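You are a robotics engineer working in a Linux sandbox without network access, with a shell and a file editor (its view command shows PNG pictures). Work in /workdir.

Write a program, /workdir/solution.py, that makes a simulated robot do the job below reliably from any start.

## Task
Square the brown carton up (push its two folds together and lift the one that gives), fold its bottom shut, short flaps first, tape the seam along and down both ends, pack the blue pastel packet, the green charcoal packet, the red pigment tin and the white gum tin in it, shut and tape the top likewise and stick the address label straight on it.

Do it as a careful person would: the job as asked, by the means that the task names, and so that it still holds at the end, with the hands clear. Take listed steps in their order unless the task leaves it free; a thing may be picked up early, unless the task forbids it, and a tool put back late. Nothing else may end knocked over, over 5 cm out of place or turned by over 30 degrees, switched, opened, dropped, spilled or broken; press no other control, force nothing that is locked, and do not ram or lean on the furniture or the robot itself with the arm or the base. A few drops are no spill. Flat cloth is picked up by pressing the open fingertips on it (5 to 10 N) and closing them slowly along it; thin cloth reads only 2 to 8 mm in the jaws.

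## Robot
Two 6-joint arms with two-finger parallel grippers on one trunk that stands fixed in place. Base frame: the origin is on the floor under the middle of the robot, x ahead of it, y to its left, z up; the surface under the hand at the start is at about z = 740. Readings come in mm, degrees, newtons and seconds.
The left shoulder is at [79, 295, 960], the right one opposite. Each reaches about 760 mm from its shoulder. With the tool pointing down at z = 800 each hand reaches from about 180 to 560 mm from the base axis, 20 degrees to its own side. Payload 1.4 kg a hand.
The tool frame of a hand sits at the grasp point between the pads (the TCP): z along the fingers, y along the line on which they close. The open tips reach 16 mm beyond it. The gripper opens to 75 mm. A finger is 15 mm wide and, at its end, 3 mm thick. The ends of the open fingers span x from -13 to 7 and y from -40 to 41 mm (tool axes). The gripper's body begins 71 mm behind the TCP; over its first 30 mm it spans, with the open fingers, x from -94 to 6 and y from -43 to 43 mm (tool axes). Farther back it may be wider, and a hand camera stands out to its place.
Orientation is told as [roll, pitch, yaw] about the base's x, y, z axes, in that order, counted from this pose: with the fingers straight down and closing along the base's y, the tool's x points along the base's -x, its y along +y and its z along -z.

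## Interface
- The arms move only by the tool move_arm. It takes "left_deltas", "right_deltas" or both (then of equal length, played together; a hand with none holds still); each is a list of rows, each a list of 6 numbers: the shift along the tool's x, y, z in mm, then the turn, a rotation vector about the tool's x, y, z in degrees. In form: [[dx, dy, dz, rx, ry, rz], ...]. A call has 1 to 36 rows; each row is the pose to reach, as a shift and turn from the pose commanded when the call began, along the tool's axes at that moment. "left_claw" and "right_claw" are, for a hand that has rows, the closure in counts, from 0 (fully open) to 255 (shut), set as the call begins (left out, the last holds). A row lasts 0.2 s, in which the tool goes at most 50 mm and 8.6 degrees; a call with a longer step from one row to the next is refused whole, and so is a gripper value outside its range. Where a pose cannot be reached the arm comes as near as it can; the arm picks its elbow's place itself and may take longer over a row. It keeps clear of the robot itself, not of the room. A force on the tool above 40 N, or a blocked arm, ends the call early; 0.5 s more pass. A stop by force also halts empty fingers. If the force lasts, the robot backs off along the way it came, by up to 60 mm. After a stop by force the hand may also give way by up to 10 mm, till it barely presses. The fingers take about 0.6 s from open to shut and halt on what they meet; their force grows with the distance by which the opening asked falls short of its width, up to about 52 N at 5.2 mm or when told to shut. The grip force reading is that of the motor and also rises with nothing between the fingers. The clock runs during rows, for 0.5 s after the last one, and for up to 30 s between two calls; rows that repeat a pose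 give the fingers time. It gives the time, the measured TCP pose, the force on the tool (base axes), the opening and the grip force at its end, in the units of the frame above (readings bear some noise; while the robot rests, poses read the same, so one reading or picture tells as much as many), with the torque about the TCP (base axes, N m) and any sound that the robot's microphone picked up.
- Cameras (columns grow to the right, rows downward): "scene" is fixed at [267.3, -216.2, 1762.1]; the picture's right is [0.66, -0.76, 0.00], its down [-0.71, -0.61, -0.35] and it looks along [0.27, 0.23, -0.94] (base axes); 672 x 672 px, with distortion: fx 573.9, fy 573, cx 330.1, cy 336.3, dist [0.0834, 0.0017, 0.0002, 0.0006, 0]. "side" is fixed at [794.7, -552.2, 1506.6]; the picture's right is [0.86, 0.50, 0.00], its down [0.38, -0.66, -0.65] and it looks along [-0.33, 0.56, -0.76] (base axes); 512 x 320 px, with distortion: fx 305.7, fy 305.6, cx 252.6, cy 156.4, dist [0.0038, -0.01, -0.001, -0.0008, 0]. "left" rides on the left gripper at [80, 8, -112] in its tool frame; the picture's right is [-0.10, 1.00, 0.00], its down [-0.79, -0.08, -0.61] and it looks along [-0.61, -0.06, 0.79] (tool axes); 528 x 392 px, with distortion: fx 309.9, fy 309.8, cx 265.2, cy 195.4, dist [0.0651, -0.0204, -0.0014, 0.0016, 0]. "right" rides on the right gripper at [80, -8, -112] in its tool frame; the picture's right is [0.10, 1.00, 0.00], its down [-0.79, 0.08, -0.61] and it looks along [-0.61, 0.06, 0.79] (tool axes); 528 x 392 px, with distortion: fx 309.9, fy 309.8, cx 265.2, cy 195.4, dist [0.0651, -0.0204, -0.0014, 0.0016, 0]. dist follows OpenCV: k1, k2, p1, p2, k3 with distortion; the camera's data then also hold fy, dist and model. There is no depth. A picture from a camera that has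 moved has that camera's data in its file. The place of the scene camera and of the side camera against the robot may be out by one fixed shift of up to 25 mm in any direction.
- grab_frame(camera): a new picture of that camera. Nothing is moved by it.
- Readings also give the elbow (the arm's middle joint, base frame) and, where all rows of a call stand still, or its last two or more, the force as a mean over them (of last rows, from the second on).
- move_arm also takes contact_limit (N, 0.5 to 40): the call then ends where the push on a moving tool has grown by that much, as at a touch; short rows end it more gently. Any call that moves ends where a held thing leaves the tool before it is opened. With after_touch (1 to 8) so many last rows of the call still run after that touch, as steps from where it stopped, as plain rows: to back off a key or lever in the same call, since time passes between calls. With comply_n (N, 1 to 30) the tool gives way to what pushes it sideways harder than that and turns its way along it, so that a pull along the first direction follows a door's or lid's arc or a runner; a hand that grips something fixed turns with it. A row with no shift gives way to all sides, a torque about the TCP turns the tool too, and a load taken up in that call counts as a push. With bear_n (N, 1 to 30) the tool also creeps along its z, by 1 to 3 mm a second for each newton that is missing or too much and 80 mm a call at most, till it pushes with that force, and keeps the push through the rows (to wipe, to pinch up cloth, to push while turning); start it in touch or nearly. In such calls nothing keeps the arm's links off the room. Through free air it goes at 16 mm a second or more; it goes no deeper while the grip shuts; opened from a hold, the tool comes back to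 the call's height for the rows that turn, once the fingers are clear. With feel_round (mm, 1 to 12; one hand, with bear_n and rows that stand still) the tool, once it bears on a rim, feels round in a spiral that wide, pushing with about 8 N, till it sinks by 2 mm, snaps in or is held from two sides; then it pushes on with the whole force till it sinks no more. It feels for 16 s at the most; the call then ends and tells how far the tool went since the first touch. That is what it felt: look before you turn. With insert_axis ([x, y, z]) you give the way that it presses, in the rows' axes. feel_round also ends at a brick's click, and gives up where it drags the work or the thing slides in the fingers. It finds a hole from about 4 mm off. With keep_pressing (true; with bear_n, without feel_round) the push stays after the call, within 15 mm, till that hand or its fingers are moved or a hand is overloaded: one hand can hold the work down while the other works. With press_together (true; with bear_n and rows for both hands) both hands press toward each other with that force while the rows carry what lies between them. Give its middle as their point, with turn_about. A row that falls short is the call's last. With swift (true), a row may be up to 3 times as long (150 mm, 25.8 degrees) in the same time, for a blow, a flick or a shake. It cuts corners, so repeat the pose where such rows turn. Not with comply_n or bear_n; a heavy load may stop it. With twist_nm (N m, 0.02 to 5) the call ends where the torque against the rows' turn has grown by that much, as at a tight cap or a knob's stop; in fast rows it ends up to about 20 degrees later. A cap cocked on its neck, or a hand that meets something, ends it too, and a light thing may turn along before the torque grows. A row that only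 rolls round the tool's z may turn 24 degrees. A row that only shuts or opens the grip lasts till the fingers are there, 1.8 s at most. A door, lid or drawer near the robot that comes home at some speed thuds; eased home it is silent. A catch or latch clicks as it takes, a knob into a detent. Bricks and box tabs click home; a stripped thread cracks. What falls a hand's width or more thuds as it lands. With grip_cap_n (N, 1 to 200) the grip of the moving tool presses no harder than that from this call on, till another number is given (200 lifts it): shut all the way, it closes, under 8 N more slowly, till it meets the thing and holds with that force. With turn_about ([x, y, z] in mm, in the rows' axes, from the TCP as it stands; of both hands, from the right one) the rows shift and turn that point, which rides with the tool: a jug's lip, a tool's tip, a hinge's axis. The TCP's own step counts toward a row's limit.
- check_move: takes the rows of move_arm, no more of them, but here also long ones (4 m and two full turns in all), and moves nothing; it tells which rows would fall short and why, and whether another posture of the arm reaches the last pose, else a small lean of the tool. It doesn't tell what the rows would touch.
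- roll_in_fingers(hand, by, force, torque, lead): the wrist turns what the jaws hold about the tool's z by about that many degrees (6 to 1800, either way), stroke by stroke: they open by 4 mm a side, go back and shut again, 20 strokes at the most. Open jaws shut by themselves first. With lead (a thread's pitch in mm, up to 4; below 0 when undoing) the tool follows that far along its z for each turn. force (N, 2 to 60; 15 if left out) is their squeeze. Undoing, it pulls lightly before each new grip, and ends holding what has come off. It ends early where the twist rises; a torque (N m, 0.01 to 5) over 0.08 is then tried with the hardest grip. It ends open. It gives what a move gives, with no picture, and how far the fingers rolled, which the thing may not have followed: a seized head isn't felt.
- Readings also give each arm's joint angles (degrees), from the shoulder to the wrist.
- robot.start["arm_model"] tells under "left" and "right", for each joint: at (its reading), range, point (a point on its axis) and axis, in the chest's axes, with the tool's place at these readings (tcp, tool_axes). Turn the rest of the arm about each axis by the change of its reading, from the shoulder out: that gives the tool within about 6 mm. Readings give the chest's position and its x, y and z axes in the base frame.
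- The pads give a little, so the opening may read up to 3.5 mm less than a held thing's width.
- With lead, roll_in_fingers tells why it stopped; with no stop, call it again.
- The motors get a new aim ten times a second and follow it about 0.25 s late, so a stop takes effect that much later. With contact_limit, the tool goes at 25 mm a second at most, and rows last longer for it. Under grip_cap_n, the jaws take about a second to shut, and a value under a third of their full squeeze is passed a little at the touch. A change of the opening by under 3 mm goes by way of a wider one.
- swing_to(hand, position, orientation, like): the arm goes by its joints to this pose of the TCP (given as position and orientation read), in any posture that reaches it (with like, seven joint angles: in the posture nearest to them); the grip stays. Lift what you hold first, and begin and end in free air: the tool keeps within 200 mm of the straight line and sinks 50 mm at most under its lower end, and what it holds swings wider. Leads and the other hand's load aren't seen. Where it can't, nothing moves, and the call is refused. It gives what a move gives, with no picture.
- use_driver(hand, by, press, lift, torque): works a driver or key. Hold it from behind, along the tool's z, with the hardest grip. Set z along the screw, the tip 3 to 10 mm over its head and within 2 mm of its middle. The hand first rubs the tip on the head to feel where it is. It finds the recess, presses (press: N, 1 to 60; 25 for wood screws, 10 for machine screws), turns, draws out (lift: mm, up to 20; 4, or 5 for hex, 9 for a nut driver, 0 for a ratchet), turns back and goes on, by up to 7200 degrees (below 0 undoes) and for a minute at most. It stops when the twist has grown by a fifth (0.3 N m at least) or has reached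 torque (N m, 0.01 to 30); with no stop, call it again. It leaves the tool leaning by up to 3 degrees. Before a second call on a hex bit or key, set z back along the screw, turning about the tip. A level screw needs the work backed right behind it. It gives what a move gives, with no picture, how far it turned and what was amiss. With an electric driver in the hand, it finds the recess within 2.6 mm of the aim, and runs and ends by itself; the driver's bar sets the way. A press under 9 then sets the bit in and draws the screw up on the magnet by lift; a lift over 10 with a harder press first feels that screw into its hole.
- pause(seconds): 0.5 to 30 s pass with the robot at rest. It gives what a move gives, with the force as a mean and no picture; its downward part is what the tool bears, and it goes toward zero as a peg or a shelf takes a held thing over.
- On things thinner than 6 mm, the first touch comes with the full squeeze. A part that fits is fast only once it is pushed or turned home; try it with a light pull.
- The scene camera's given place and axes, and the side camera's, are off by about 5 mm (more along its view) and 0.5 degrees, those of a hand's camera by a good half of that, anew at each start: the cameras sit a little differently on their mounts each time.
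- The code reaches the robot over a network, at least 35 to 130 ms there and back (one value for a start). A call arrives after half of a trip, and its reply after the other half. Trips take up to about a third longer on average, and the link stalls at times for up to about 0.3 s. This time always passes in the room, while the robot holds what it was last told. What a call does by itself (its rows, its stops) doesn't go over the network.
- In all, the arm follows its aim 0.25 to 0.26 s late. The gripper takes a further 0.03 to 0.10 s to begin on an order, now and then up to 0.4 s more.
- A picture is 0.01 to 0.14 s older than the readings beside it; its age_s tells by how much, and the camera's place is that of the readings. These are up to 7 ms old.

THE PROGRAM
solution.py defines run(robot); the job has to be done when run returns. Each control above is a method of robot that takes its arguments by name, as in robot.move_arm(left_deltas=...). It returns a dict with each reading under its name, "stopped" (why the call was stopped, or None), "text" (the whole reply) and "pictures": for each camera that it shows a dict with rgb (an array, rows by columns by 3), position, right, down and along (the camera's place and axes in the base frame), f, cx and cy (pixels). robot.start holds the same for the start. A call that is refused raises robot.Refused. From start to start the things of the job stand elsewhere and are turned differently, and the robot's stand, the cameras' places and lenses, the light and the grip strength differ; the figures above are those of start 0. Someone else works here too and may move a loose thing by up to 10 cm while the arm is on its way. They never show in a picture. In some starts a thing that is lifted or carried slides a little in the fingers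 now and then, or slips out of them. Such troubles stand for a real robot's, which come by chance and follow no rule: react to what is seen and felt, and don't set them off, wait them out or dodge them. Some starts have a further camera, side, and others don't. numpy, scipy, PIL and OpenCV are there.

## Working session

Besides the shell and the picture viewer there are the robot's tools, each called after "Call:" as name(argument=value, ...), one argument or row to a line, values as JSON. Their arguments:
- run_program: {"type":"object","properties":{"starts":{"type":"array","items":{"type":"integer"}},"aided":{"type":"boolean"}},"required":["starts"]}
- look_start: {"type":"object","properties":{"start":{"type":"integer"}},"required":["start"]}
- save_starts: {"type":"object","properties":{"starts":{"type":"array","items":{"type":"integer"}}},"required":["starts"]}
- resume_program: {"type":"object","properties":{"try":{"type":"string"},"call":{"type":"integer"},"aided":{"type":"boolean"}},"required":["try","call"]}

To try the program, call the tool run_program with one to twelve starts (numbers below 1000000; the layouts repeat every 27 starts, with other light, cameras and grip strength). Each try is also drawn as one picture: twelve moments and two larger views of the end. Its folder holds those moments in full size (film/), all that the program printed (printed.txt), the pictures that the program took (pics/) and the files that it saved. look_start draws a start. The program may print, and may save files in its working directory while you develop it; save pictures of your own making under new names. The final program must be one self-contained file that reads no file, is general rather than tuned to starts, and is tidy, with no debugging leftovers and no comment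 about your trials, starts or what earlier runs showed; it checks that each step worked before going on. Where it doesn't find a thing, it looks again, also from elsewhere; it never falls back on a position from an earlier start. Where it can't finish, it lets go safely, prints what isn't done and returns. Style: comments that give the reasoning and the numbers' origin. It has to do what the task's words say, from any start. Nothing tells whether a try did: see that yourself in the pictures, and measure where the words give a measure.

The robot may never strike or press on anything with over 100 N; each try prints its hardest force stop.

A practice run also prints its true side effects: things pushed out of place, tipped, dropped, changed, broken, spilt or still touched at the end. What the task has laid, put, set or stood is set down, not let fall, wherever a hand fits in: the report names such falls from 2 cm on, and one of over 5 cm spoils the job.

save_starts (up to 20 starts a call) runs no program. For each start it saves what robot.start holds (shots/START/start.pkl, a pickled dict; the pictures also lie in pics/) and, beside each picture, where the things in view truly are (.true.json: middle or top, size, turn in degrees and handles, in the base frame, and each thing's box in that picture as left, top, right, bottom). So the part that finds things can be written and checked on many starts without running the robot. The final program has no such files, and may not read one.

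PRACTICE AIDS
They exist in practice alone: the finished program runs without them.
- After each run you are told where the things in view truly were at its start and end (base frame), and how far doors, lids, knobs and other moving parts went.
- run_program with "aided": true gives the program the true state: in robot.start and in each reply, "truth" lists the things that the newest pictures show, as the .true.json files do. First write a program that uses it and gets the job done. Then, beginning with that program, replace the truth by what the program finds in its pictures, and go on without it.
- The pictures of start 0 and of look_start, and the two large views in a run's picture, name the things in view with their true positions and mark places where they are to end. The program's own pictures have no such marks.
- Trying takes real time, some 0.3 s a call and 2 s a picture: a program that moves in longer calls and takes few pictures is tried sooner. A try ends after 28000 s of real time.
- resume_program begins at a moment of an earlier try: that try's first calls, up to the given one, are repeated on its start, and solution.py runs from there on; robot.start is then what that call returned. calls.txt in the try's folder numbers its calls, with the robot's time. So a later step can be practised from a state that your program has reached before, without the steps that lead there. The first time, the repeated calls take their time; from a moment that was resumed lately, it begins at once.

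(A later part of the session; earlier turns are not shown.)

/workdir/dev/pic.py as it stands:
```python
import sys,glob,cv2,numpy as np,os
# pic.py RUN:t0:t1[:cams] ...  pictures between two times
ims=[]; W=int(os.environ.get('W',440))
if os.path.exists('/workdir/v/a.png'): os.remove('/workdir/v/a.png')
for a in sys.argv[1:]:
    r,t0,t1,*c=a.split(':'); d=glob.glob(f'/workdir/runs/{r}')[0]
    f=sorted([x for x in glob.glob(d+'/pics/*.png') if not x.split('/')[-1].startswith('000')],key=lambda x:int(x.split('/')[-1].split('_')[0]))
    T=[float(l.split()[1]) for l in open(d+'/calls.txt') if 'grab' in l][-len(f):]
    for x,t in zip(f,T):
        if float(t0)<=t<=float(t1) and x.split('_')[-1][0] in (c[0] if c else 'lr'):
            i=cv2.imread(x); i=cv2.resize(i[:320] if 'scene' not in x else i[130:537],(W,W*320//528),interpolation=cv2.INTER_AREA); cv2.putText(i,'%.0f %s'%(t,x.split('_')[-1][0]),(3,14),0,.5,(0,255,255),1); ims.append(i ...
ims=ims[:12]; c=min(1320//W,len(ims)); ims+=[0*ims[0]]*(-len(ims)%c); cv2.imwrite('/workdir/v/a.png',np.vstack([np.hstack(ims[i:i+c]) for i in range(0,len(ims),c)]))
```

Call:
resume_program(
  try="082_start56",
  call=589,
  aided=true,
)

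```text
start 56: the program ran to its end; ended at 1299 s after 135 calls; force stops 0; side effects: none; picture: runs/084_start56/film.png
truly, at the start (base frame, mm): brown carton middle [508.0, -55.0, 742.0], turned -80.0 degrees; blue pastel packet middle [513.0, 327.0, 752.0], turned -171.0 degrees; brown carton inside top [464.0, -62.0, 828.0], turned -80.0 degrees; green charcoal packet middle [446.0, 189.0, 751.0], turned 68.0 degrees; red pigment tin middle [552.0, 238.0, 761.0], turned -94.0 degrees; white gum tin middle [530.0, 159.0, 758.0], turned 63.0 degrees; address label middle [641.0, 187.0, 815.0], turned -104.0 degrees; brown carton left bottom flap middle [413.0, -35.0, 749.0], turned to 0.0 degrees (shut 90.0, open 0.0); brown carton front bottom flap middle [415.0, -71.0, 742.0], turned to 0.0 degrees (shut 90.0, open 0.0); brown carton left wall middle [502.0, -20.0, 749.0], turned to 2.0 degrees (shut 90.0, open 0.0); brown carton back bottom flap middle [444.0, -238.0, 752.0], turned to 0.0 degrees (shut 90.0, open 0.0); brown carton right bottom flap middle [454.0, -272.0, 745.0], turned to -0.0 degrees (shut 90.0, open 0.0); brown carton back wall middle [537.0, -222.0, 752.0], turned to 178.0 degrees (shut 90.0, open 0.0); brown carton left top flap middle [591.0, -5.0, 749.0], turned to 0.0 degrees (shut 90.0, open 0.0); brown carton front top flap middle [600.0, -39.0, 742.0], turned to 0.0 degrees (shut 90.0, open 0.0); brown carton right wall middle [543.0, -257.0, 745.0], turned to 2.0 degrees (shut 90.0, open 0.0)
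truly, at the end (base frame, mm): brown carton middle [540.0, 3.0, 792.0], turned -43.0 degrees; blue pastel packet middle [521.0, -43.0, 758.0], turned 138.0 degrees; brown carton inside top [481.0, -60.0, 748.0], turned -43.0 degrees; green charcoal packet middle [469.0, -84.0, 758.0], turned -41.0 degrees; red pigment tin middle [497.0, -31.0, 790.0], turned -126.0 degrees; white gum tin middle [462.0, -87.0, 787.0], turned 22.0 degrees; address label middle [641.0, 187.0, 815.0], turned -104.0 degrees; red tape gun middle [525.0, -437.0, 769.0], turned 10.0 degrees; brown carton back wall middle [427.0, -128.0, 792.0], turned to 92.3 degrees (shut 90.0, open 0.0); brown carton right wall middle [573.0, -146.0, 792.0], turned to 87.7 degrees (shut 90.0, open 0.0); brown carton right top flap middle [540.0, -118.0, 833.0], turned to 98.5 degrees (shut 90.0, open 0.0); brown carton back top flap middle [456.0, -97.0, 843.0], turned to 90.2 degrees (shut 90.0, open 0.0); brown carton right bottom flap middle [540.0, -117.0, 745.0], turned to 89.7 degrees (shut 90.0, open 0.0); brown carton back bottom flap middle [456.0, -97.0, 742.0], turned to 90.0 degrees (shut 90.0, open 0.0); brown carton front top flap middle [511.0, -29.0, 843.0], turned to 90.5 degrees (shut 90.0, open 0.0)
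truly, parts that move: brown carton left bottom flap turns from 90 (shut) to 0 (open) degrees: 0 at the start, 0 to 164.4 on the way, 89.7 at the end; brown carton front bottom flap turns from 90 (shut) to 0 (open) degrees: 0 at the start, -4.1 to 90.3 on the way, 90 at the end; brown carton left wall turns from 90 (shut) to 0 (open) degrees: 2 at the start, 2 to 135 on the way, 87.7 at the end; brown carton back bottom flap turns from 90 (shut) to 0 (open) degrees: 0 at the start, -23 to 90.5 on the way, 90 at the end; brown carton right bottom flap turns from 90 (shut) to 0 (open) degrees: -0 at the start, -0 to 160.2 on the way, 89.7 at the end; brown carton back wall turns from 90 (shut) to 0 (open) degrees: 178 at the start, 45 to 178 on the way, 92.3 at the end; brown carton left top flap turns from 90 (shut) to 0 (open) degrees: 0 at the start, 0 to 164.1 on the way, 99.2 at the end; brown carton front top flap turns from 90 (shut) to 0 (open) degrees: 0 at the start, -7.2 to 90.5 on the way, 90.5 at the end
```

```bash
cd /workdir; grep -aE '^[0-9.]+ (>|!|STOP|==)' runs/084_start56/log.txt | cut -c1-160; grep -a "drag" runs/084_start56/moves.txt | cut -c1-150
```

```text
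1080.3 > tape_seam
1080.3 > ready_gun
1080.3 > draw_near gun 10
1080.3 > drag gun 10
1108.3 > take_gun
1122.6 > put_gun
1132.8 > take_gun
1231.3 > put_gun
1270.1 == checkpoint 14
1270.1 > take_gun
1289.5 > put_gun
1299.3 == checkpoint 15
1091.3 travel<drag R 662,-472,839 e -2,1,1 F 0,0,1 ft -1,0,0 o 74 g 0 lag 12 q3 40;
1093.2 drag<draw_near R 658,-478,801 e -3,-3,-7 F 1,-1,-1 ft 2,0,0 o 0 g 39 lag 11 q3 48;
1094.4 settle<drag R 661,-475,812 e 0,0,4 F -1,0,0 ft -1,0,-1 o 0 g 39 lag 26 q3 46;
1095.6 settle<drag R 659,-473,802 e -1,2,-6 F 0,0,0 ft 2,0,1 o 0 g 39 lag 10 q3 48;
1096.8 settle<drag R 666,-475,821 e 5,0,13 F 2,-1,-3 ft 8,-1,0 o 0 g 39 lag 18 q3 45;
1098.7 drag<draw_near R 662,-469,789 e 1,6,-4 F 2,-1,-12 ft 2,-1,10 o 0 g 38 lag 87 q3 49;
1104.7 drag<draw_near R 536,-391,790 e 0,3,-3 F 1,1,-11 ft 3,0,6 o 0 g 39 lag 52 q3 96;
1106.7 drag<draw_near R 541,-392,849 e 4,-1,9 F -3,2,5 ft 0,0,-2 o 0 g 40 lag 13 q3 93;
1108.3 grip<drag R 535,-391,847 e -1,0,7 F -2,1,4 ft -1,0,-2 o 74 g 0 lag 15 q3 92;
```

Call:
resume_program(
  try="082_start61",
  call=163,
  aided=true,
)

```text
start 61: the program ran to its end; ended at 471 s after 74 calls; force stops 0; side effects: none; picture: runs/085_start61/film.png
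truly, at the start (base frame, mm): brown carton middle [405.0, -65.0, 742.0], turned -90.0 degrees; blue pastel packet middle [365.0, 145.0, 752.0], turned -87.0 degrees; brown carton inside top [360.0, -65.0, 828.0], turned -90.0 degrees; green charcoal packet middle [285.0, 150.0, 751.0], turned -94.0 degrees; red pigment tin middle [587.0, 13.0, 761.0], turned -66.0 degrees; white gum tin middle [331.0, 257.0, 758.0], turned -75.0 degrees; address label middle [570.0, 155.0, 815.0], turned -90.0 degrees; brown carton front bottom flap middle [311.0, -65.0, 742.0], turned to 0.0 degrees (shut 90.0, open 0.0); brown carton left bottom flap middle [315.0, -30.0, 749.0], turned to 0.0 degrees (shut 90.0, open 0.0); brown carton back bottom flap middle [311.0, -235.0, 752.0], turned to 0.0 degrees (shut 90.0, open 0.0); brown carton left wall middle [405.0, -30.0, 749.0], turned to 2.0 degrees (shut 90.0, open 0.0); brown carton back wall middle [405.0, -235.0, 752.0], turned to 178.0 degrees (shut 90.0, open 0.0); brown carton front top flap middle [499.0, -65.0, 742.0], turned to 0.0 degrees (shut 90.0, open 0.0); brown carton left top flap middle [495.0, -30.0, 749.0], turned to 0.0 degrees (shut 90.0, open 0.0); brown carton back top flap middle [499.0, -235.0, 752.0], turned to 0.0 degrees (shut 90.0, open 0.0); label feeder middle [596.0, 155.0, 777.0], turned -90.0 degrees
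truly, at the end (base frame, mm): brown carton middle [308.0, -96.0, 876.0], turned -89.0 degrees; blue pastel packet middle [309.0, 488.0, 752.0], turned 0.0 degrees; brown carton inside top [395.0, -94.0, 921.0], turned -89.0 degrees; green charcoal packet middle [452.0, 495.0, 751.0], turned 0.0 degrees; red pigment tin middle [488.0, 398.0, 761.0], turned -81.0 degrees; white gum tin middle [331.0, 257.0, 758.0], turned -75.0 degrees; address label middle [570.0, 155.0, 815.0], turned -90.0 degrees; brown carton front bottom flap middle [303.0, -96.0, 970.0], turned to -6.6 degrees (shut 90.0, open 0.0); brown carton left bottom flap middle [392.0, -16.0, 914.0], turned to 102.6 degrees (shut 90.0, open 0.0); brown carton left wall middle [392.0, 26.0, 876.0], turned to 88.5 degrees (shut 90.0, open 0.0); brown carton right bottom flap middle [398.0, -175.0, 918.0], turned to 96.8 degrees (shut 90.0, open 0.0); brown carton back bottom flap middle [487.0, -96.0, 970.0], turned to -6.7 degrees (shut 90.0, open 0.0); brown carton right wall middle [398.0, -218.0, 876.0], turned to 88.5 degrees (shut 90.0, open 0.0); brown carton back wall middle [482.0, -96.0, 876.0], turned to 91.5 degrees (shut 90.0, open 0.0); brown carton left top flap middle [392.0, 25.0, 787.0], turned to 0.8 degrees (shut 90.0, open 0.0); brown carton right top flap middle [398.0, -218.0, 787.0], turned to -0.0 degrees (shut 90.0, open 0.0)
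truly, parts that move: brown carton front bottom flap turns from 90 (shut) to 0 (open) degrees: 0 at the start, -6.8 to 0.2 on the way, -6.6 at the end; brown carton left bottom flap turns from 90 (shut) to 0 (open) degrees: 0 at the start, 0 to 169.5 on the way, 102.6 at the end; brown carton back bottom flap turns from 90 (shut) to 0 (open) degrees: 0 at the start, -7.4 to 2.3 on the way, -6.7 at the end; brown carton left wall turns from 90 (shut) to 0 (open) degrees: 2 at the start, 2 to 89.3 on the way, 88.5 at the end; brown carton back wall turns from 90 (shut) to 0 (open) degrees: 178 at the start, 90.7 to 178 on the way, 91.5 at the end; brown carton front top flap turns from 90 (shut) to 0 (open) degrees: 0 at the start, 0 to 1.9 on the way, 0.8 at the end; brown carton left top flap turns from 90 (shut) to 0 (open) degrees: 0 at the start, 0 to 0.8 on the way, 0.8 at the end; brown carton back top flap turns from 90 (shut) to 0 (open) degrees: 0 at the start, -0.9 to 0.4 on the way, 0.4 at the end
```

Call:
resume_program(
  try="082_start61",
  call=168,
  aided=true,
)

```text
start 61: the program ran to its end; ended at 1067 s after 287 calls; force stops 0; side effects: none; picture: runs/086_start61/film.png
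truly, at the start (base frame, mm): brown carton middle [405.0, -65.0, 742.0], turned -90.0 degrees; blue pastel packet middle [365.0, 145.0, 752.0], turned -87.0 degrees; brown carton inside top [360.0, -65.0, 828.0], turned -90.0 degrees; green charcoal packet middle [285.0, 150.0, 751.0], turned -94.0 degrees; red pigment tin middle [587.0, 13.0, 761.0], turned -66.0 degrees; white gum tin middle [331.0, 257.0, 758.0], turned -75.0 degrees; address label middle [570.0, 155.0, 815.0], turned -90.0 degrees; brown carton front bottom flap middle [311.0, -65.0, 742.0], turned to 0.0 degrees (shut 90.0, open 0.0); brown carton left bottom flap middle [315.0, -30.0, 749.0], turned to 0.0 degrees (shut 90.0, open 0.0); brown carton back bottom flap middle [311.0, -235.0, 752.0], turned to 0.0 degrees (shut 90.0, open 0.0); brown carton left wall middle [405.0, -30.0, 749.0], turned to 2.0 degrees (shut 90.0, open 0.0); brown carton back wall middle [405.0, -235.0, 752.0], turned to 178.0 degrees (shut 90.0, open 0.0); brown carton front top flap middle [499.0, -65.0, 742.0], turned to 0.0 degrees (shut 90.0, open 0.0); brown carton left top flap middle [495.0, -30.0, 749.0], turned to 0.0 degrees (shut 90.0, open 0.0); brown carton back top flap middle [499.0, -235.0, 752.0], turned to 0.0 degrees (shut 90.0, open 0.0); label feeder middle [596.0, 155.0, 777.0], turned -90.0 degrees
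truly, at the end (base frame, mm): brown carton middle [306.0, -193.0, 876.0], turned -85.0 degrees; blue pastel packet middle [309.0, 488.0, 752.0], turned 0.0 degrees; brown carton inside top [393.0, -185.0, 921.0], turned -85.0 degrees; green charcoal packet middle [452.0, 495.0, 751.0], turned 0.0 degrees; red pigment tin middle [488.0, 398.0, 761.0], turned -81.0 degrees; white gum tin middle [331.0, 257.0, 758.0], turned -75.0 degrees; address label middle [570.0, 155.0, 815.0], turned -90.0 degrees; brown carton back bottom flap middle [485.0, -189.0, 970.0], turned to -6.7 degrees (shut 90.0, open 0.0); brown carton right bottom flap middle [404.0, -274.0, 942.0], turned to 63.8 degrees (shut 90.0, open 0.0); brown carton left bottom flap middle [382.0, -80.0, 965.0], turned to 13.3 degrees (shut 90.0, open 0.0); brown carton front bottom flap middle [302.0, -194.0, 970.0], turned to -5.5 degrees (shut 90.0, open 0.0); brown carton right wall middle [405.0, -313.0, 876.0], turned to 85.4 degrees (shut 90.0, open 0.0); brown carton back wall middle [480.0, -190.0, 876.0], turned to 94.6 degrees (shut 90.0, open 0.0); brown carton left wall middle [382.0, -70.0, 876.0], turned to 85.4 degrees (shut 90.0, open 0.0); brown carton right top flap middle [404.0, -312.0, 787.0], turned to 0.7 degrees (shut 90.0, open 0.0); brown carton back top flap middle [479.0, -190.0, 783.0], turned to 1.2 degrees (shut 90.0, open 0.0)
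truly, parts that move: brown carton front bottom flap turns from 90 (shut) to 0 (open) degrees: 0 at the start, -6.7 to 0 on the way, -5.5 at the end; brown carton left bottom flap turns from 90 (shut) to 0 (open) degrees: 0 at the start, 0 to 26.5 on the way, 13.3 at the end; brown carton back bottom flap turns from 90 (shut) to 0 (open) degrees: 0 at the start, -7.3 to 0 on the way, -6.7 at the end; brown carton left wall turns from 90 (shut) to 0 (open) degrees: 2 at the start, 2 to 90.7 on the way, 85.4 at the end; brown carton back wall turns from 90 (shut) to 0 (open) degrees: 178 at the start, 89.3 to 178 on the way, 94.6 at the end; brown carton front top flap turns from 90 (shut) to 0 (open) degrees: 0 at the start, -1 to 1.1 on the way, -0.3 at the end; brown carton left top flap turns from 90 (shut) to 0 (open) degrees: 0 at the start, 0 to 0.8 on the way, 0.7 at the end; brown carton back top flap turns from 90 (shut) to 0 (open) degrees: 0 at the start, 0 to 1.4 on the way, 1.2 at the end
the carton was not seen as expected; trying again
the carton was not seen as expected; trying again
the flaps do not give; trying again
the flaps do not give; trying again
FAILED at 1066.7 <run_path>.GiveUp: the carton was not seen as expected
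```

```bash
cd /workdir; grep -aE '^[0-9.]+ (>|!|STOP|==)' runs/086_start61/log.txt | cut -c1-160; grep -a "fit" runs/086_start61/log.txt | awk '$5>0.3' | cut -c1-150 | head -20; grep -a "crease" runs/085_start61/moves.txt | cut -c1-190
```

```text
322.1 > recover
328.1 > find_carton
356.8 > carry_carton
409.0 > crease
492.1 > recover
510.4 > find_carton
543.6 > carry_carton
587.5 > crease
684.2 > recover
699.1 > find_carton
733.1 > carry_carton
776.0 > crease
808.9 ! crease the flaps do not give
808.9 > recover
814.8 > find_carton
841.3 > carry_carton
876.5 > crease
899.1 ! crease the flaps do not give
899.1 > recover
905.0 > find_carton
934.9 > carry_carton
975.8 > crease
1031.5 STOP None [('left hand out of reach, approached as far as the arm can', "row 25 (row 25: the arm would meet the robot's body; short by 7.0 mm and 2.0 deg
1033.0 STOP None [('left hand out of reach, approached as far as the arm can', "row 1 (row 1: the arm would meet the robot's body; short by 5.0 mm and 1.0 degre
338.5 fit 2 share 0.44 [ 302.2 -385.1  876. ] -129.4 moved [-27.8 -13.1   0. ] [ 94.7   0.    0.    0.    0.   -5.2  11.8 -12.3  -6.1]
338.5 fit 2 share 0.31 [ 408.5 -492.   876. ] -75.4 moved [ 14.5 -32.    0. ] [119.8   0.    0.    0.    0.  -10.    6.9  -7.2  34.1]
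356.8 fit 4 share 0.54 [ 317.3 -356.5  876. ] -48.8 moved [ 3.3 -4.5  0. ] [ 87.1   0.    0.    0.    0.   -7.9 101.1  -6.8  98.4]
356.8 fit 4 share 0.35 [ 298.5 -366.8  876. ] -128.0 moved [ 0.5 -2.8  0. ] [ 91.7   0.    0.    0.    0.   -4.7  53.  -11.2 112.1]
356.8 fit 4 share 0.53 [ 317.3 -356.2  876. ] -48.7 moved [-0.7 -0.2  0. ] [ 87.3   0.    0.    0.    0.   -6.7  16.6  -7.6 100.4]
356.8 fit 4 share 0.63 [ 316.3 -356.   876. ] -48.7 moved [-5.7 -8.   0. ] [ 87.    0.    0.    0.    0.   -7.9 118.6  -6.4  12.4]
356.8 fit 4 share 0.34 [ 299. -366.  876.] -127.9 moved [-7. -2.  0.] [ 91.6   0.    0.    0.    0.   -4.6  53.  -11.1  53. ]
356.8 fit 4 share 0.55 [ 317.4 -356.1  876. ] -48.8 moved [-0.6 -0.1  0. ] [87.3  0.   0.   0.   0.  -6.7 16.5 -7.4 47.4]
356.8 fit 4 share 0.31 [ 415.8 -526.7  876. ] -75.8 moved [  5.8 -38.7   0. ] [114.9   0.    0.    0.    0.  -10.    4.6  -2.2  17.1]
409.0 fit 2 share 0.53 [389.1 -99.8 876. ] -91.3 moved [-0.9  2.   0. ] [ 83.4   0.    0.    0.    0.   -7.9 118.6  -6.4  12.4]
522.5 fit 2 share 0.54 [ 550.7 -178.3  876. ] -95.5 moved [ 4.7 77.7  0. ] [ 89.6   0.    0.    0.    0.   -2.9  11.4  -8.5 112.3]
522.5 fit 2 share 0.31 [ 641.1 -234.6  876. ] -68.7 moved [-24.9   5.4   0. ] [ 78.4   0.    0.    0.    0.   -6.6 100.4  -6.2  21.4]
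522.5 fit 2 share 0.33 [ 649.6 -238.8  876. ] -65.5 moved [-16.4   1.2   0. ] [77.   0.   0.   0.   0.  -8.1 53.4 -6.4 23.2]
522.5 fit 2 share 0.51 [ 551.8 -173.6  876. ] -95.3 moved [-10.2  -1.6   0. ] [89.3  0.   0.   0.   0.  -4.9 17.2 -8.2 24.2]
522.5 fit 2 share 0.57 [ 553.4 -174.3  876. ] -95.4 moved [-12.6   1.7   0. ] [89.4  0.   0.   0.   0.  -5.8 16.7 -8.1  8.5]
543.6 fit 4 share 0.58 [ 551.4 -171.6  876. ] -95.4 moved [-2.6  4.4  0. ] [ 89.3   0.    0.    0.    0.   -5.3  17.6  -8.  111.6]
543.6 fit 4 share 0.56 [ 551.3 -171.5  876. ] -95.4 moved [-6.7  4.5  0. ] [89.2  0.   0.   0.   0.  -5.3  4.2 -7.8 57.1]
543.6 fit 4 share 0.60 [ 552.4 -171.7  876. ] -95.4 moved [-9.6  4.3  0. ] [89.3  0.   0.   0.   0.  -5.8 17.6 -7.9  8.7]
583.9 fit 2 share 0.49 [ 389.4 -104.3  876. ] -91.2 moved [-0.6 -2.5  0. ] [90.8  0.   0.   0.   0.  -5.8 17.6 -7.9  8.7]
587.5 fit 3 share 0.50 [ 390.3 -103.8  876. ] -91.3 moved [ 0.3 -1.9  0. ] [91.1  0.   0.   0.   0.  -5.8 17.6 -7.9  8.7]
436.4 travel<crease L 386,51,990 e -4,2,-3 F 0,0,-2 ft -2,2,0 o 0 g 0 lag 10 q3 81; R 389,-190,986 e -2,-2,-1 F 1,0,0 ft -1,0,-3 o 0 g 40 lag 15 q3 81;
437.4 settle<crease L 391,49,992 e 2,0,-1 F 1,-1,-1 ft -4,3,-3 o 0 g 0 lag 9 q3 80; R 393,-189,988 e 2,-1,1 F 0,0,0 ft -1,0,-2 o 0 g 40 lag 13 q3 81;
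438.4 settle<crease L 387,50,994 e -2,1,1 F -1,1,5 ft 1,0,-2 o 0 g 0 lag 18 q3 80; R 391,-187,988 e 1,1,1 F 0,1,0 ft 5,-1,2 o 0 g 40 lag 8 q3 81;
439.3 settle<crease L 391,48,996 e 2,0,3 F 1,-1,0 ft 4,-3,2 o 0 g 0 lag 9 q3 80;
440.5 crease<fold_flaps L 391,35,993 e 2,1,0 F 0,-1,0 ft -4,2,-3 o 0 g 0 lag 9 q3 79; R 391,-179,976 e 0,-1,1 F 1,1,-2 ft 4,0,1 o 0 g 40 lag 2 q3 83;
441.9 crease<fold_flaps L 393,5,995 e 4,-9,2 F 0,-2,-1 ft -4,4,-3 o 0 g 0 lag 13 q3 75; R 384,-169,915 e -7,-8,-4 F 0,3,-9 ft 1,0,5 o 0 g 40 lag 17 q3 95;
443.4 crease<fold_flaps L 392,-5,991 e 3,-4,2 F 0,-3,-2 ft -4,5,-1 o 0 g 0 lag 14 q3 74; R 385,-164,914 e -6,-4,-5 F 0,1,-5 ft 0,-1,5 o 0 g 40 lag 14 q3 95;
444.8 crease<fold_flaps L 392,-28,977 e 3,-2,5 F 1,-3,-4 ft -5,5,1 o 0 g 0 lag 16 q3 70; R 386,-165,914 e -5,-4,-5 F 0,2,-5 ft -1,-1,4 o 0 g 40 lag 12 q3 95;
446.2 crease<fold_flaps L 393,-45,951 e 4,-6,5 F 0,0,-2 ft -4,4,2 o 0 g 0 lag 19 q3 70; R 386,-164,914 e -5,-3,-6 F 0,1,-4 ft -1,-2,3 o 0 g 40 lag 10 q3 95;
447.6 crease<fold_flaps L 393,-46,924 e 4,-6,4 F 1,-1,-10 ft -1,-2,5 o 0 g 0 lag 39 q3 74; R 386,-163,914 e -5,-3,-5 F 0,2,-3 ft 1,-1,3 o 0 g 40 lag 10 q3 95;
449.1 crease<fold_flaps L 386,-25,896 e -2,5,1 F 0,2,-5 ft -3,0,3 o 0 g 0 lag 32 q3 74; R 390,-167,898 e -1,4,3 F 1,0,-9 ft 0,0,4 o 0 g 40 lag 20 q3 97;
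450.5 crease<fold_flaps L 384,-4,875 e -4,10,-1 F 1,2,-9 ft 0,-2,2 o 0 g 0 lag 37 q3 75; R 391,-182,878 e 0,5,2 F 1,-3,-8 ft 1,2,3 o 0 g 40 lag 24 q3 98;
451.9 crease<fold_flaps L 384,5,868 e -4,8,-2 F 0,3,2 ft -4,1,0 o 0 g 0 lag 23 q3 72; R 391,-197,870 e 1,1,0 F 0,-4,0 ft -4,1,0 o 0 g 40 lag 17 q3 97;
453.3 crease<fold_flaps L 385,5,868 e -3,8,-2 F 0,2,0 ft -1,0,0 o 0 g 0 lag 16 q3 72; R 391,-198,870 e 0,-1,0 F 0,-3,0 ft -2,1,1 o 0 g 40 lag 15 q3 97;
462.8 withdraw<crease L 386,-33,974 e -2,-1,3 F -1,2,5 ft -1,-1,-2 o 0 g 0 lag 21 q3 65; R 392,-167,969 e 1,1,-2 F -1,-1,3 ft -5,0,-2 o 0 g 40 lag 3 q3 83;
```

```bash
cd /workdir; grep -aE "crease|draw_back" runs/086_start61/moves.txt | grep -v settle | sed -E 's/ ft [-0-9,]+ o [0-9]+ g [0-9]+ lag [0-9]+ q3 [0-9]+//g' | cut -c1-150 | head -70; grep -av " fit " runs/086_start61/log.txt | grep -a "{" | cut -c1-200 | head -50
```

```text
323.1 draw_back<recover L 292,543,1067 e 1,-2,-1 F 0,-1,-1; R 261,-563,1090 e -3,0,5 F 0,0,-2;
324.4 grip<draw_back L 291,543,1067 e 1,-2,-1 F 0,-1,-1;
325.8 grip<draw_back R 260,-564,1090 e -4,-1,5 F 0,0,-2;
328.1 draw_back<recover L 259,496,1115 e -2,-12,-5 F 2,4,-4; R 228,-527,1158 e 1,-3,13 F 2,-2,-3;
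416.5 travel<crease L 387,37,986 e -6,3,-11 F 0,0,2; R 393,-157,944 e -2,0,5 F 1,2,-2;
420.5 crease<fold_flaps L 395,22,998 e 4,3,4 F 1,-3,-4; R 396,-157,925 e 2,3,0 F 1,-1,-3;
422.0 crease<fold_flaps L 391,-12,991 e 2,-11,2 F 1,-2,-2; R 382,-214,864 e -9,-28,-12 F 0,0,-3;
423.5 crease<fold_flaps L 383,-27,969 e -2,-3,-2 F 0,-1,-3; R 387,-212,864 e -4,-25,-13 F -1,1,-1;
424.9 crease<fold_flaps L 385,-38,944 e 2,-1,-2 F 0,-1,-3; R 387,-203,863 e -4,-16,-13 F -1,1,0;
426.5 crease<fold_flaps L 385,-36,919 e 2,3,0 F 1,-2,-4; R 390,-195,864 e -1,-8,-13 F -1,1,1;
427.9 crease<fold_flaps L 386,-24,894 e 1,5,-1 F 1,1,-1; R 393,-187,864 e 3,0,-12 F -1,1,2;
429.4 crease<fold_flaps L 388,-9,878 e 1,4,1 F 0,0,-1; R 395,-183,864 e 4,4,-12 F -1,1,3;
430.8 crease<fold_flaps L 388,-1,872 e 0,2,2 F 0,0,1; R 398,-184,866 e 9,14,-4 F -2,0,6;
432.2 crease<fold_flaps L 390,1,872 e 1,3,2 F 0,0,0; R 396,-189,866 e 7,8,-4 F -2,0,5;
441.4 withdraw<crease L 384,-34,974 e 0,-2,4 F -1,3,6; R 399,-169,964 e 5,0,-7 F -2,-2,9;
505.6 draw_back<recover L 291,107,1020 e 0,0,2 F -1,2,0; R 290,-307,1020 e 0,1,0 F 3,1,0;
506.9 grip<draw_back L 290,107,1021 e 0,0,2 F -1,2,0;
508.2 grip<draw_back R 290,-307,1020 e 1,1,0 F 2,1,0;
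510.4 draw_back<recover L 254,109,1053 e -3,0,0 F -1,2,2; R 272,-284,1042 e 3,-2,1 F 1,2,1;
604.5 travel<crease L 387,48,983 e -6,3,-10 F 0,0,1; R 388,-238,996 e 0,-1,-1 F 0,0,-2;
607.7 crease<fold_flaps L 395,32,995 e 2,2,2 F 1,-2,-2; R 388,-223,996 e 0,0,2 F 1,1,-3;
609.2 crease<fold_flaps L 397,-1,997 e 4,-11,4 F 0,-1,-1; R 386,-166,970 e -2,12,-1 F 1,1,-1;
610.6 crease<fold_flaps L 398,-14,994 e 6,-9,5 F 0,-2,-3; R 387,-166,970 e -1,13,-1 F 1,0,0;
612.1 crease<fold_flaps L 398,-33,975 e 5,-4,4 F 0,-2,-3; R 387,-167,970 e 0,12,-1 F 0,0,0;
613.5 crease<fold_flaps L 396,-43,949 e 3,-1,3 F 0,0,-1; R 388,-165,947 e 0,1,0 F 1,1,-7;
614.9 crease<fold_flaps L 390,-36,918 e -2,7,-1 F 2,-3,-9; R 386,-166,918 e -2,-1,-2 F 1,0,-1;
616.3 crease<fold_flaps L 395,-28,902 e 2,6,7 F 0,-1,-8; R 385,-175,895 e -3,-1,-1 F 1,1,-8;
617.8 crease<fold_flaps L 391,5,871 e -2,22,-5 F 0,-1,-7; R 386,-196,875 e -1,-6,-1 F 1,0,-8;
619.2 crease<fold_flaps L 393,3,872 e 0,10,2 F -1,0,1; R 388,-203,870 e 0,-2,0 F 0,0,1;
620.7 crease<fold_flaps L 393,3,872 e 0,9,2 F -1,-1,0; R 388,-203,870 e 0,-2,0 F 0,0,1;
629.8 withdraw<crease L 392,-38,974 e 0,-2,3 F -1,3,6; R 389,-172,972 e 2,0,2 F 0,-1,0;
694.1 draw_back<recover L 277,129,1035 e -4,0,-1 F 2,-1,1; R 408,-363,974 e 0,1,0 F 0,1,1;
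695.5 grip<draw_back L 277,129,1035 e -5,0,-2 F 3,-2,2;
696.8 grip<draw_back R 408,-362,974 e 0,2,1 F 0,1,1;
699.1 draw_back<recover L 239,127,1058 e -3,0,0 F -1,3,1; R 385,-342,1043 e -1,3,5 F 0,1,1;
787.3 travel<crease L 387,36,999 e -1,0,2 F -1,1,2; R 388,-254,994 e -1,2,1 F 0,-1,3;
791.3 crease<fold_flaps L 390,21,994 e 2,0,0 F 1,-2,-3; R 388,-234,994 e -1,-2,1 F 1,1,-4;
792.8 crease<fold_flaps L 385,-30,963 e -2,-6,-8 F 0,-2,-2; R 389,-205,994 e 1,7,1 F 0,2,-1;
794.2 crease<fold_flaps L 386,-30,965 e -1,-7,-7 F 0,-1,-1; R 388,-192,989 e -1,6,0 F 1,2,-3;
795.6 crease<fold_flaps L 388,-29,966 e 1,-6,-5 F 0,0,-1; R 386,-169,970 e -3,4,-2 F -1,1,0;
797.0 crease<fold_flaps L 389,-36,949 e 2,1,2 F 0,0,1; R 386,-162,943 e -2,-2,-3 F 0,2,-7;
798.4 crease<fold_flaps L 387,-33,921 e 0,5,2 F 1,-3,-8; R 386,-165,914 e -2,-6,-5 F 1,1,-3;
799.8 crease<fold_flaps L 388,-32,916 e 1,-4,21 F 1,-2,-12; R 388,-169,896 e -1,0,1 F 1,1,-9;
801.2 crease<fold_flaps L 388,-14,896 e 1,-3,20 F 1,0,-17; R 391,-183,879 e 2,2,3 F 0,-2,-8;
802.7 crease<fold_flaps L 378,41,864 e -9,42,-6 F 0,0,2; R 385,-214,868 e -3,-18,-2 F 0,0,3;
808.9 withdraw<crease L 387,54,992 e -1,-1,-1 F -1,1,2; R 389,-254,993 e 0,-1,0 F 0,0,1;
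809.9 draw_back<recover L 386,54,992 e -1,-1,0 F 0,0,1; R 389,-255,992 e 1,-1,-1 F 0,0,1;
811.2 grip<draw_back L 388,52,993 e 1,-3,0 F 0,1,2;
812.6 grip<draw_back R 390,-255,993 e 1,-1,0 F 0,0,1;
814.8 draw_back<recover L 360,68,1070 e 1,-2,1 F 0,1,2; R 357,-254,1060 e 1,1,2 F -1,0,1;
887.6 travel<crease L 392,35,996 e -1,3,-1 F 0,-1,-2; R 392,-158,946 e -2,1,7 F 3,2,-7;
891.7 crease<fold_flaps L 390,20,995 e -1,2,1 F 1,-2,-3; R 396,-157,923 e 1,5,-1 F 1,-1,-1;
893.3 crease<fold_flaps L 387,-12,988 e -2,-10,0 F 1,-2,-2; R 377,-216,861 e -14,-28,-15 F -1,-1,4;
899.1 withdraw<crease L 393,53,994 e -1,0,1 F -1,1,1; R 388,-257,988 e 3,-2,-5 F -1,0,4;
900.1 draw_back<recover L 391,53,995 e -2,0,1 F -1,1,2; R 389,-260,981 e 1,-3,-6 F 1,0,-1;
901.5 grip<draw_back L 391,53,995 e -2,0,1 F -1,1,2;
902.8 grip<draw_back R 389,-261,981 e 1,-4,-7 F 0,0,-1;
905.0 draw_back<recover L 357,71,1072 e -4,1,1 F 0,1,1; R 362,-263,1038 e 4,-4,-6 F -1,-1,4;
991.9 travel<crease L 383,37,999 e -1,0,2 F 0,-2,-1; R 392,-249,993 e 0,-2,0 F 0,1,-3;
995.9 crease<fold_flaps L 383,25,991 e -2,2,-3 F 0,-1,-1; R 390,-232,993 e -2,-1,0 F 1,1,-2;
997.4 crease<fold_flaps L 379,-26,961 e -5,-4,-11 F 0,-1,0; R 391,-204,993 e -2,7,0 F 1,1,0;
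998.8 crease<fold_flaps L 382,-26,964 e -2,-5,-8 F 0,-1,0; R 392,-190,987 e -1,6,-1 F 1,2,-6;
1000.2 crease<fold_flaps L 383,-26,964 e -1,-4,-7 F 0,0,0; R 392,-167,969 e -2,5,-2 F -1,2,-1;
1001.6 crease<fold_flaps L 383,-32,945 e 0,3,-1 F 0,0,2; R 389,-160,943 e -4,-2,-4 F 1,2,-6;
1003.0 crease<fold_flaps L 384,-33,924 e 0,4,5 F 2,-4,-9; R 388,-160,915 e -6,-3,-4 F 1,0,-1;
1004.4 crease<fold_flaps L 386,-26,903 e 2,0,7 F 0,-1,-6; R 389,-168,895 e -4,-1,-1 F 1,0,-7;
1005.8 crease<fold_flaps L 380,7,869 e -4,17,-7 F 0,0,-6; R 388,-192,873 e -5,-9,-4 F 0,0,-6;
1007.2 crease<fold_flaps L 383,7,868 e -1,7,-2 F -1,0,2; R 392,-196,870 e -1,-2,0 F 0,0,1;
1008.6 crease<fold_flaps L 383,7,868 e -1,6,-2 F -1,-1,2; R 393,-195,870 e 0,-1,0 F 0,0,0;
1017.8 withdraw<crease L 382,-30,969 e -2,-2,-1 F -1,3,7; R 394,-164,969 e 0,1,-2 F -1,-1,4;
```

View /workdir/runs/086_start61/film.png

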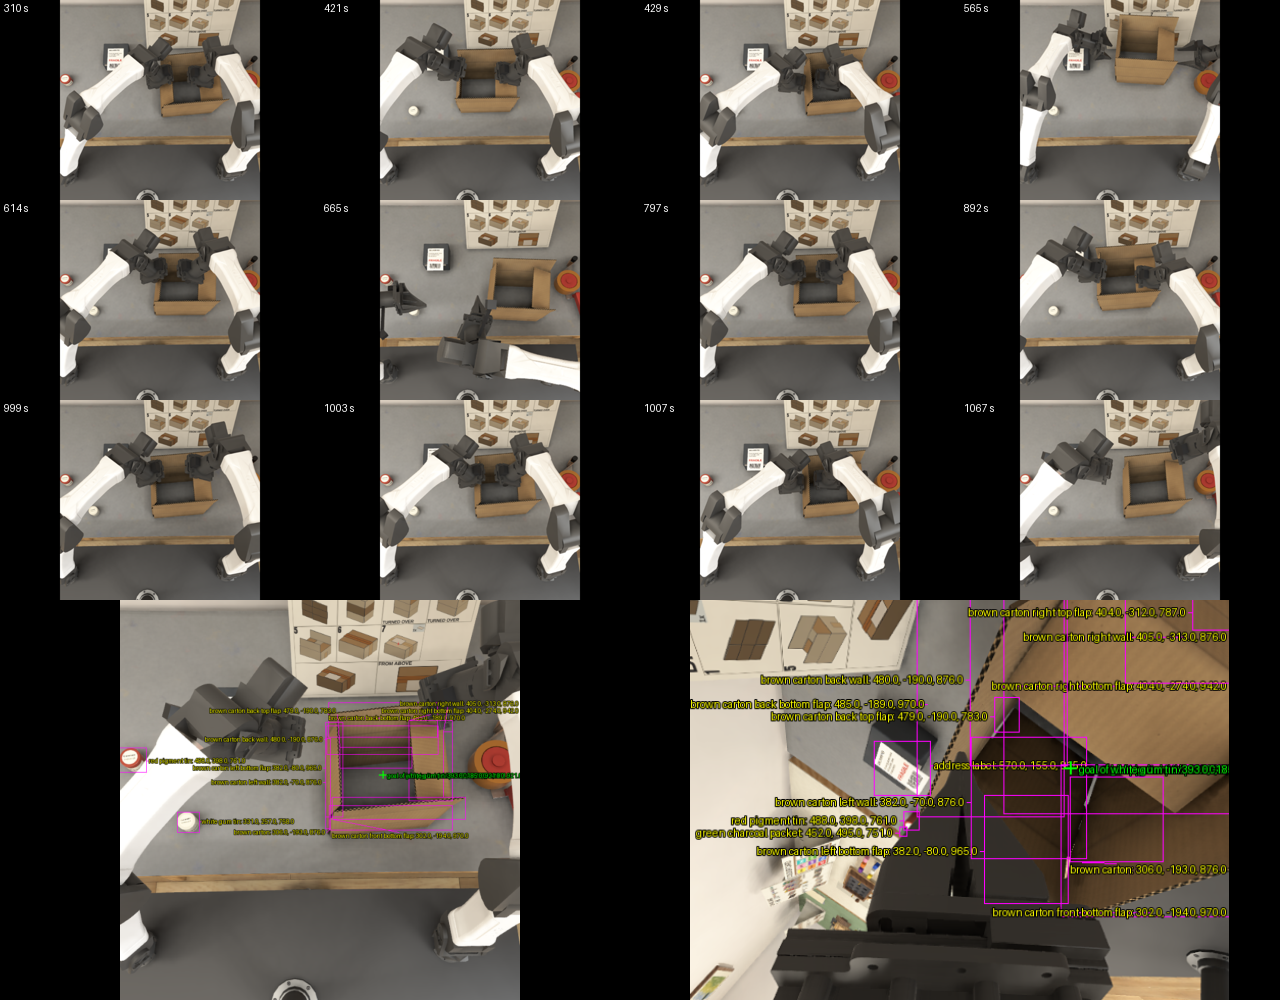

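```bash
cd /workdir; grep -av " fit " runs/086_start61/log.txt | cut -c1-220 | head -40; W=330 python dev/pic.py 086_start61:400:492
```

```text
322.1 > recover
328.1 > find_carton
328.9 agree left True [-0.3  0.5  0.   0.1 -0.3 -0.4] [ 0.6 -1.4  1.7  0.9 -0.3  1.8]
329.7 agree right True [-0.2  0.4  0.1  0.1 -0.3 -0.4] [ 0.6 -1.   0.4 -2.3  1.8  2.2]
356.8 > carry_carton
409.0 > crease
420.5  L 395,22,998 e 4,3,4 F 1,-3,-4 R 396,-157,925 e 2,3,0 F 1,-1,-3 | c 413,-82,876 hd -90 up 0,-100,0 bbf=-6.8 fbf=-6.7 lbf=14.5 lw=87.8 rbf=93.2 rtf=0.9 rw=87.8
422.0  L 391,-12,991 e 2,-11,2 F 1,-2,-2 R 382,-214,864 e -9,-28,-12 F 0,0,-3 | c 404,-199,876 hd -86 up 0,-100,0 bbf=-6.8 btf=1.2 fbf=-6.7 lbf=13.1 lw=87.7 rbf=67.4 rw=87.7
423.5  L 383,-27,969 e -2,-3,-2 F 0,-1,-3 R 387,-212,864 e -4,-25,-13 F -1,1,-1 | c 404,-199,876 hd -86 up 0,-100,0 bbf=-6.8 btf=1.2 fbf=-6.7 lbf=13.1 lw=87.7 rbf=63 rw=87.7
424.9  L 385,-38,944 e 2,-1,-2 F 0,-1,-3 R 387,-203,863 e -4,-16,-13 F -1,1,0 | c 404,-199,876 hd -86 up 0,-100,0 bbf=-6.8 btf=1.2 fbf=-6.7 lbf=13.1 lw=87.7 rbf=63 rw=87.7
426.5  L 385,-36,919 e 2,3,0 F 1,-2,-4 R 390,-195,864 e -1,-8,-13 F -1,1,1 | c 404,-199,876 hd -86 up 0,-100,0 bbf=-6.8 btf=1.2 fbf=-6.7 lbf=13.1 lw=87.7 rbf=63 rw=87.7
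427.9  L 386,-24,894 e 1,5,-1 F 1,1,-1 R 393,-187,864 e 3,0,-12 F -1,1,2 | c 404,-199,876 hd -86 up 0,-100,0 bbf=-6.8 btf=1.2 fbf=-6.7 lbf=13.1 lw=87.7 rbf=63 rw=87.7
429.4  L 388,-9,878 e 1,4,1 F 0,0,-1 R 395,-183,864 e 4,4,-12 F -1,1,3 | c 404,-199,876 hd -86 up 0,-100,0 bbf=-6.8 btf=1.2 fbf=-6.7 lbf=13.1 lw=87.7 rbf=63
430.8  L 388,-1,872 e 0,2,2 F 0,0,1 R 398,-184,866 e 9,14,-4 F -2,0,6 | c 404,-199,876 hd -86 up 0,-100,0 bbf=-6.8 btf=1.2 fbf=-6.7 lbf=13.1 lw=87.7 rbf=63
432.2  L 390,1,872 e 1,3,2 F 0,0,0 R 396,-189,866 e 7,8,-4 F -2,0,5 | c 404,-199,876 hd -86 up 0,-100,0 bbf=-6.8 btf=1.2 fbf=-6.7 lbf=13.1 lw=87.7 rbf=63
492.1 > recover
510.4 > find_carton
543.6 > carry_carton
587.5 > crease
607.7  L 395,32,995 e 2,2,2 F 1,-2,-2 R 388,-223,996 e 0,0,2 F 1,1,-3 | c 395,-95,877 hd -90 up 0,-100,0 bbf=-6.6 fbf=-3.5 lbf=12.8 lw=90.7 rbf=62.4 rtf=0.9 rw=90.7
609.2  L 397,-1,997 e 4,-11,4 F 0,-1,-1 R 386,-166,970 e -2,12,-1 F 1,1,-1 | c 396,-107,876 hd -90 up 0,-100,0 bbf=-6.6 fbf=-3.5 lbf=13.2 lw=89.4 rbf=62.4 rtf=0.9 rw=89.4
610.6  L 398,-14,994 e 6,-9,5 F 0,-2,-3 R 387,-166,970 e -1,13,-1 F 1,0,0 | c 397,-117,877 hd -92 up 0,-100,0 bbf=-6.6 fbf=-3.5 lbf=15 lw=85.6 rbf=62.4 rtf=0.9 rw=85.6
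612.1  L 398,-33,975 e 5,-4,4 F 0,-2,-3 R 387,-167,970 e 0,12,-1 F 0,0,0 | c 397,-140,877 hd -92 up 0,-100,0 bbf=-6.6 fbf=-3.5 lbf=15.8 lw=85.3 rbf=62.4 rtf=0.9 rw=85.3
613.5  L 396,-43,949 e 3,-1,3 F 0,0,-1 R 388,-165,947 e 0,1,0 F 1,1,-7 | c 394,-160,877 hd -92 up 0,-100,-1 bbf=-6.6 fbf=-3.5 lbf=15.3 lw=84.4 rbf=62.3 rw=84.4
614.9  L 390,-36,918 e -2,7,-1 F 2,-3,-9 R 386,-166,918 e -2,-1,-2 F 1,0,-1 | c 394,-159,876 hd -92 up -1,-100,-1 bbf=-6.6 fbf=-3.6 ftf=1.1 lbf=17.3 lw=84.4 rbf=62.3 rw=84.4
616.3  L 395,-28,902 e 2,6,7 F 0,-1,-8 R 385,-175,895 e -3,-1,-1 F 1,1,-8 | c 395,-164,876 hd -91 up 0,-100,0 bbf=-6.6 fbf=-3.6 ftf=1.1 lbf=23.7 lw=86.4 rbf=64.6 rw=86.4
617.8  L 391,5,871 e -2,22,-5 F 0,-1,-7 R 386,-196,875 e -1,-6,-1 F 1,0,-8 | c 393,-183,877 hd -90 up 0,-100,0 bbf=-6.6 btf=1.3 fbf=-3.6 lbf=13.3 lw=86.2 rbf=63 rw=86.2
619.2  L 393,3,872 e 0,10,2 F -1,0,1 R 388,-203,870 e 0,-2,0 F 0,0,1 | c 392,-195,877 hd -90 up 0,-100,0 bbf=-6.6 btf=1.2 fbf=-3.6 lbf=13.5 lw=86.1 rbf=62.8 rw=86.1
620.7  L 393,3,872 e 0,9,2 F -1,-1,0 R 388,-203,870 e 0,-2,0 F 0,0,1 | c 392,-195,877 hd -90 up 0,-100,0 bbf=-6.6 btf=1.2 fbf=-3.6 lbf=13.3 lw=86.1 rbf=62.8 rw=86.1
684.2 > recover
699.1 > find_carton
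733.1 > carry_carton
776.0 > crease
791.3  L 390,21,994 e 2,0,0 F 1,-2,-3 R 388,-234,994 e -1,-2,1 F 1,1,-4 | c 391,-94,876 hd -89 up 0,-100,0 bbf=-6.6 fbf=-5.5 lbf=13.2 lw=89.2 rbf=62.6 rw=89.2
792.8  L 385,-30,963 e -2,-6,-8 F 0,-2,-2 R 389,-205,994 e 1,7,1 F 0,2,-1 | c 390,-142,876 hd -89 up 0,-100,0 bbf=-6.6 fbf=-5.5 lbf=14.2 lw=89 rbf=62.6 rw=89
794.2  L 386,-30,965 e -1,-7,-7 F 0,-1,-1 R 388,-192,989 e -1,6,0 F 1,2,-3 | c 390,-143,876 hd -89 up 0,-100,0 bbf=-6.6 fbf=-5.5 lbf=13.8 lw=89 rbf=62.6 rw=89
795.6  L 388,-29,966 e 1,-6,-5 F 0,0,-1 R 386,-169,970 e -3,4,-2 F -1,1,0 | c 390,-143,876 hd -89 up 0,-100,0 bbf=-6.6 fbf=-5.5 lbf=13.8 lw=89 rbf=62.6 rw=89
797.0  L 389,-36,949 e 2,1,2 F 0,0,1 R 386,-162,943 e -2,-2,-3 F 0,2,-7 | c 391,-154,877 hd -90 up 0,-100,0 bbf=-6.5 btf=1 fbf=-5.5 lbf=14.6 lw=86 rbf=62.6 rw=86
798.4  L 387,-33,921 e 0,5,2 F 1,-3,-8 R 386,-165,914 e -2,-6,-5 F 1,1,-3 | c 391,-157,877 hd -90 up 0,-100,0 bbf=-6.5 btf=0.9 fbf=-5.5 lbf=15.6 lw=85.9 rbf=62.6 rw=85.9
799.8  L 388,-32,916 e 1,-4,21 F 1,-2,-12 R 388,-169,896 e -1,0,1 F 1,1,-9 | c 391,-157,877 hd -90 up 0,-100,0 bbf=-6.5 btf=1.4 fbf=-5.5 lbf=18.5 lw=85.9 rbf=66.7 rw=85.9
```

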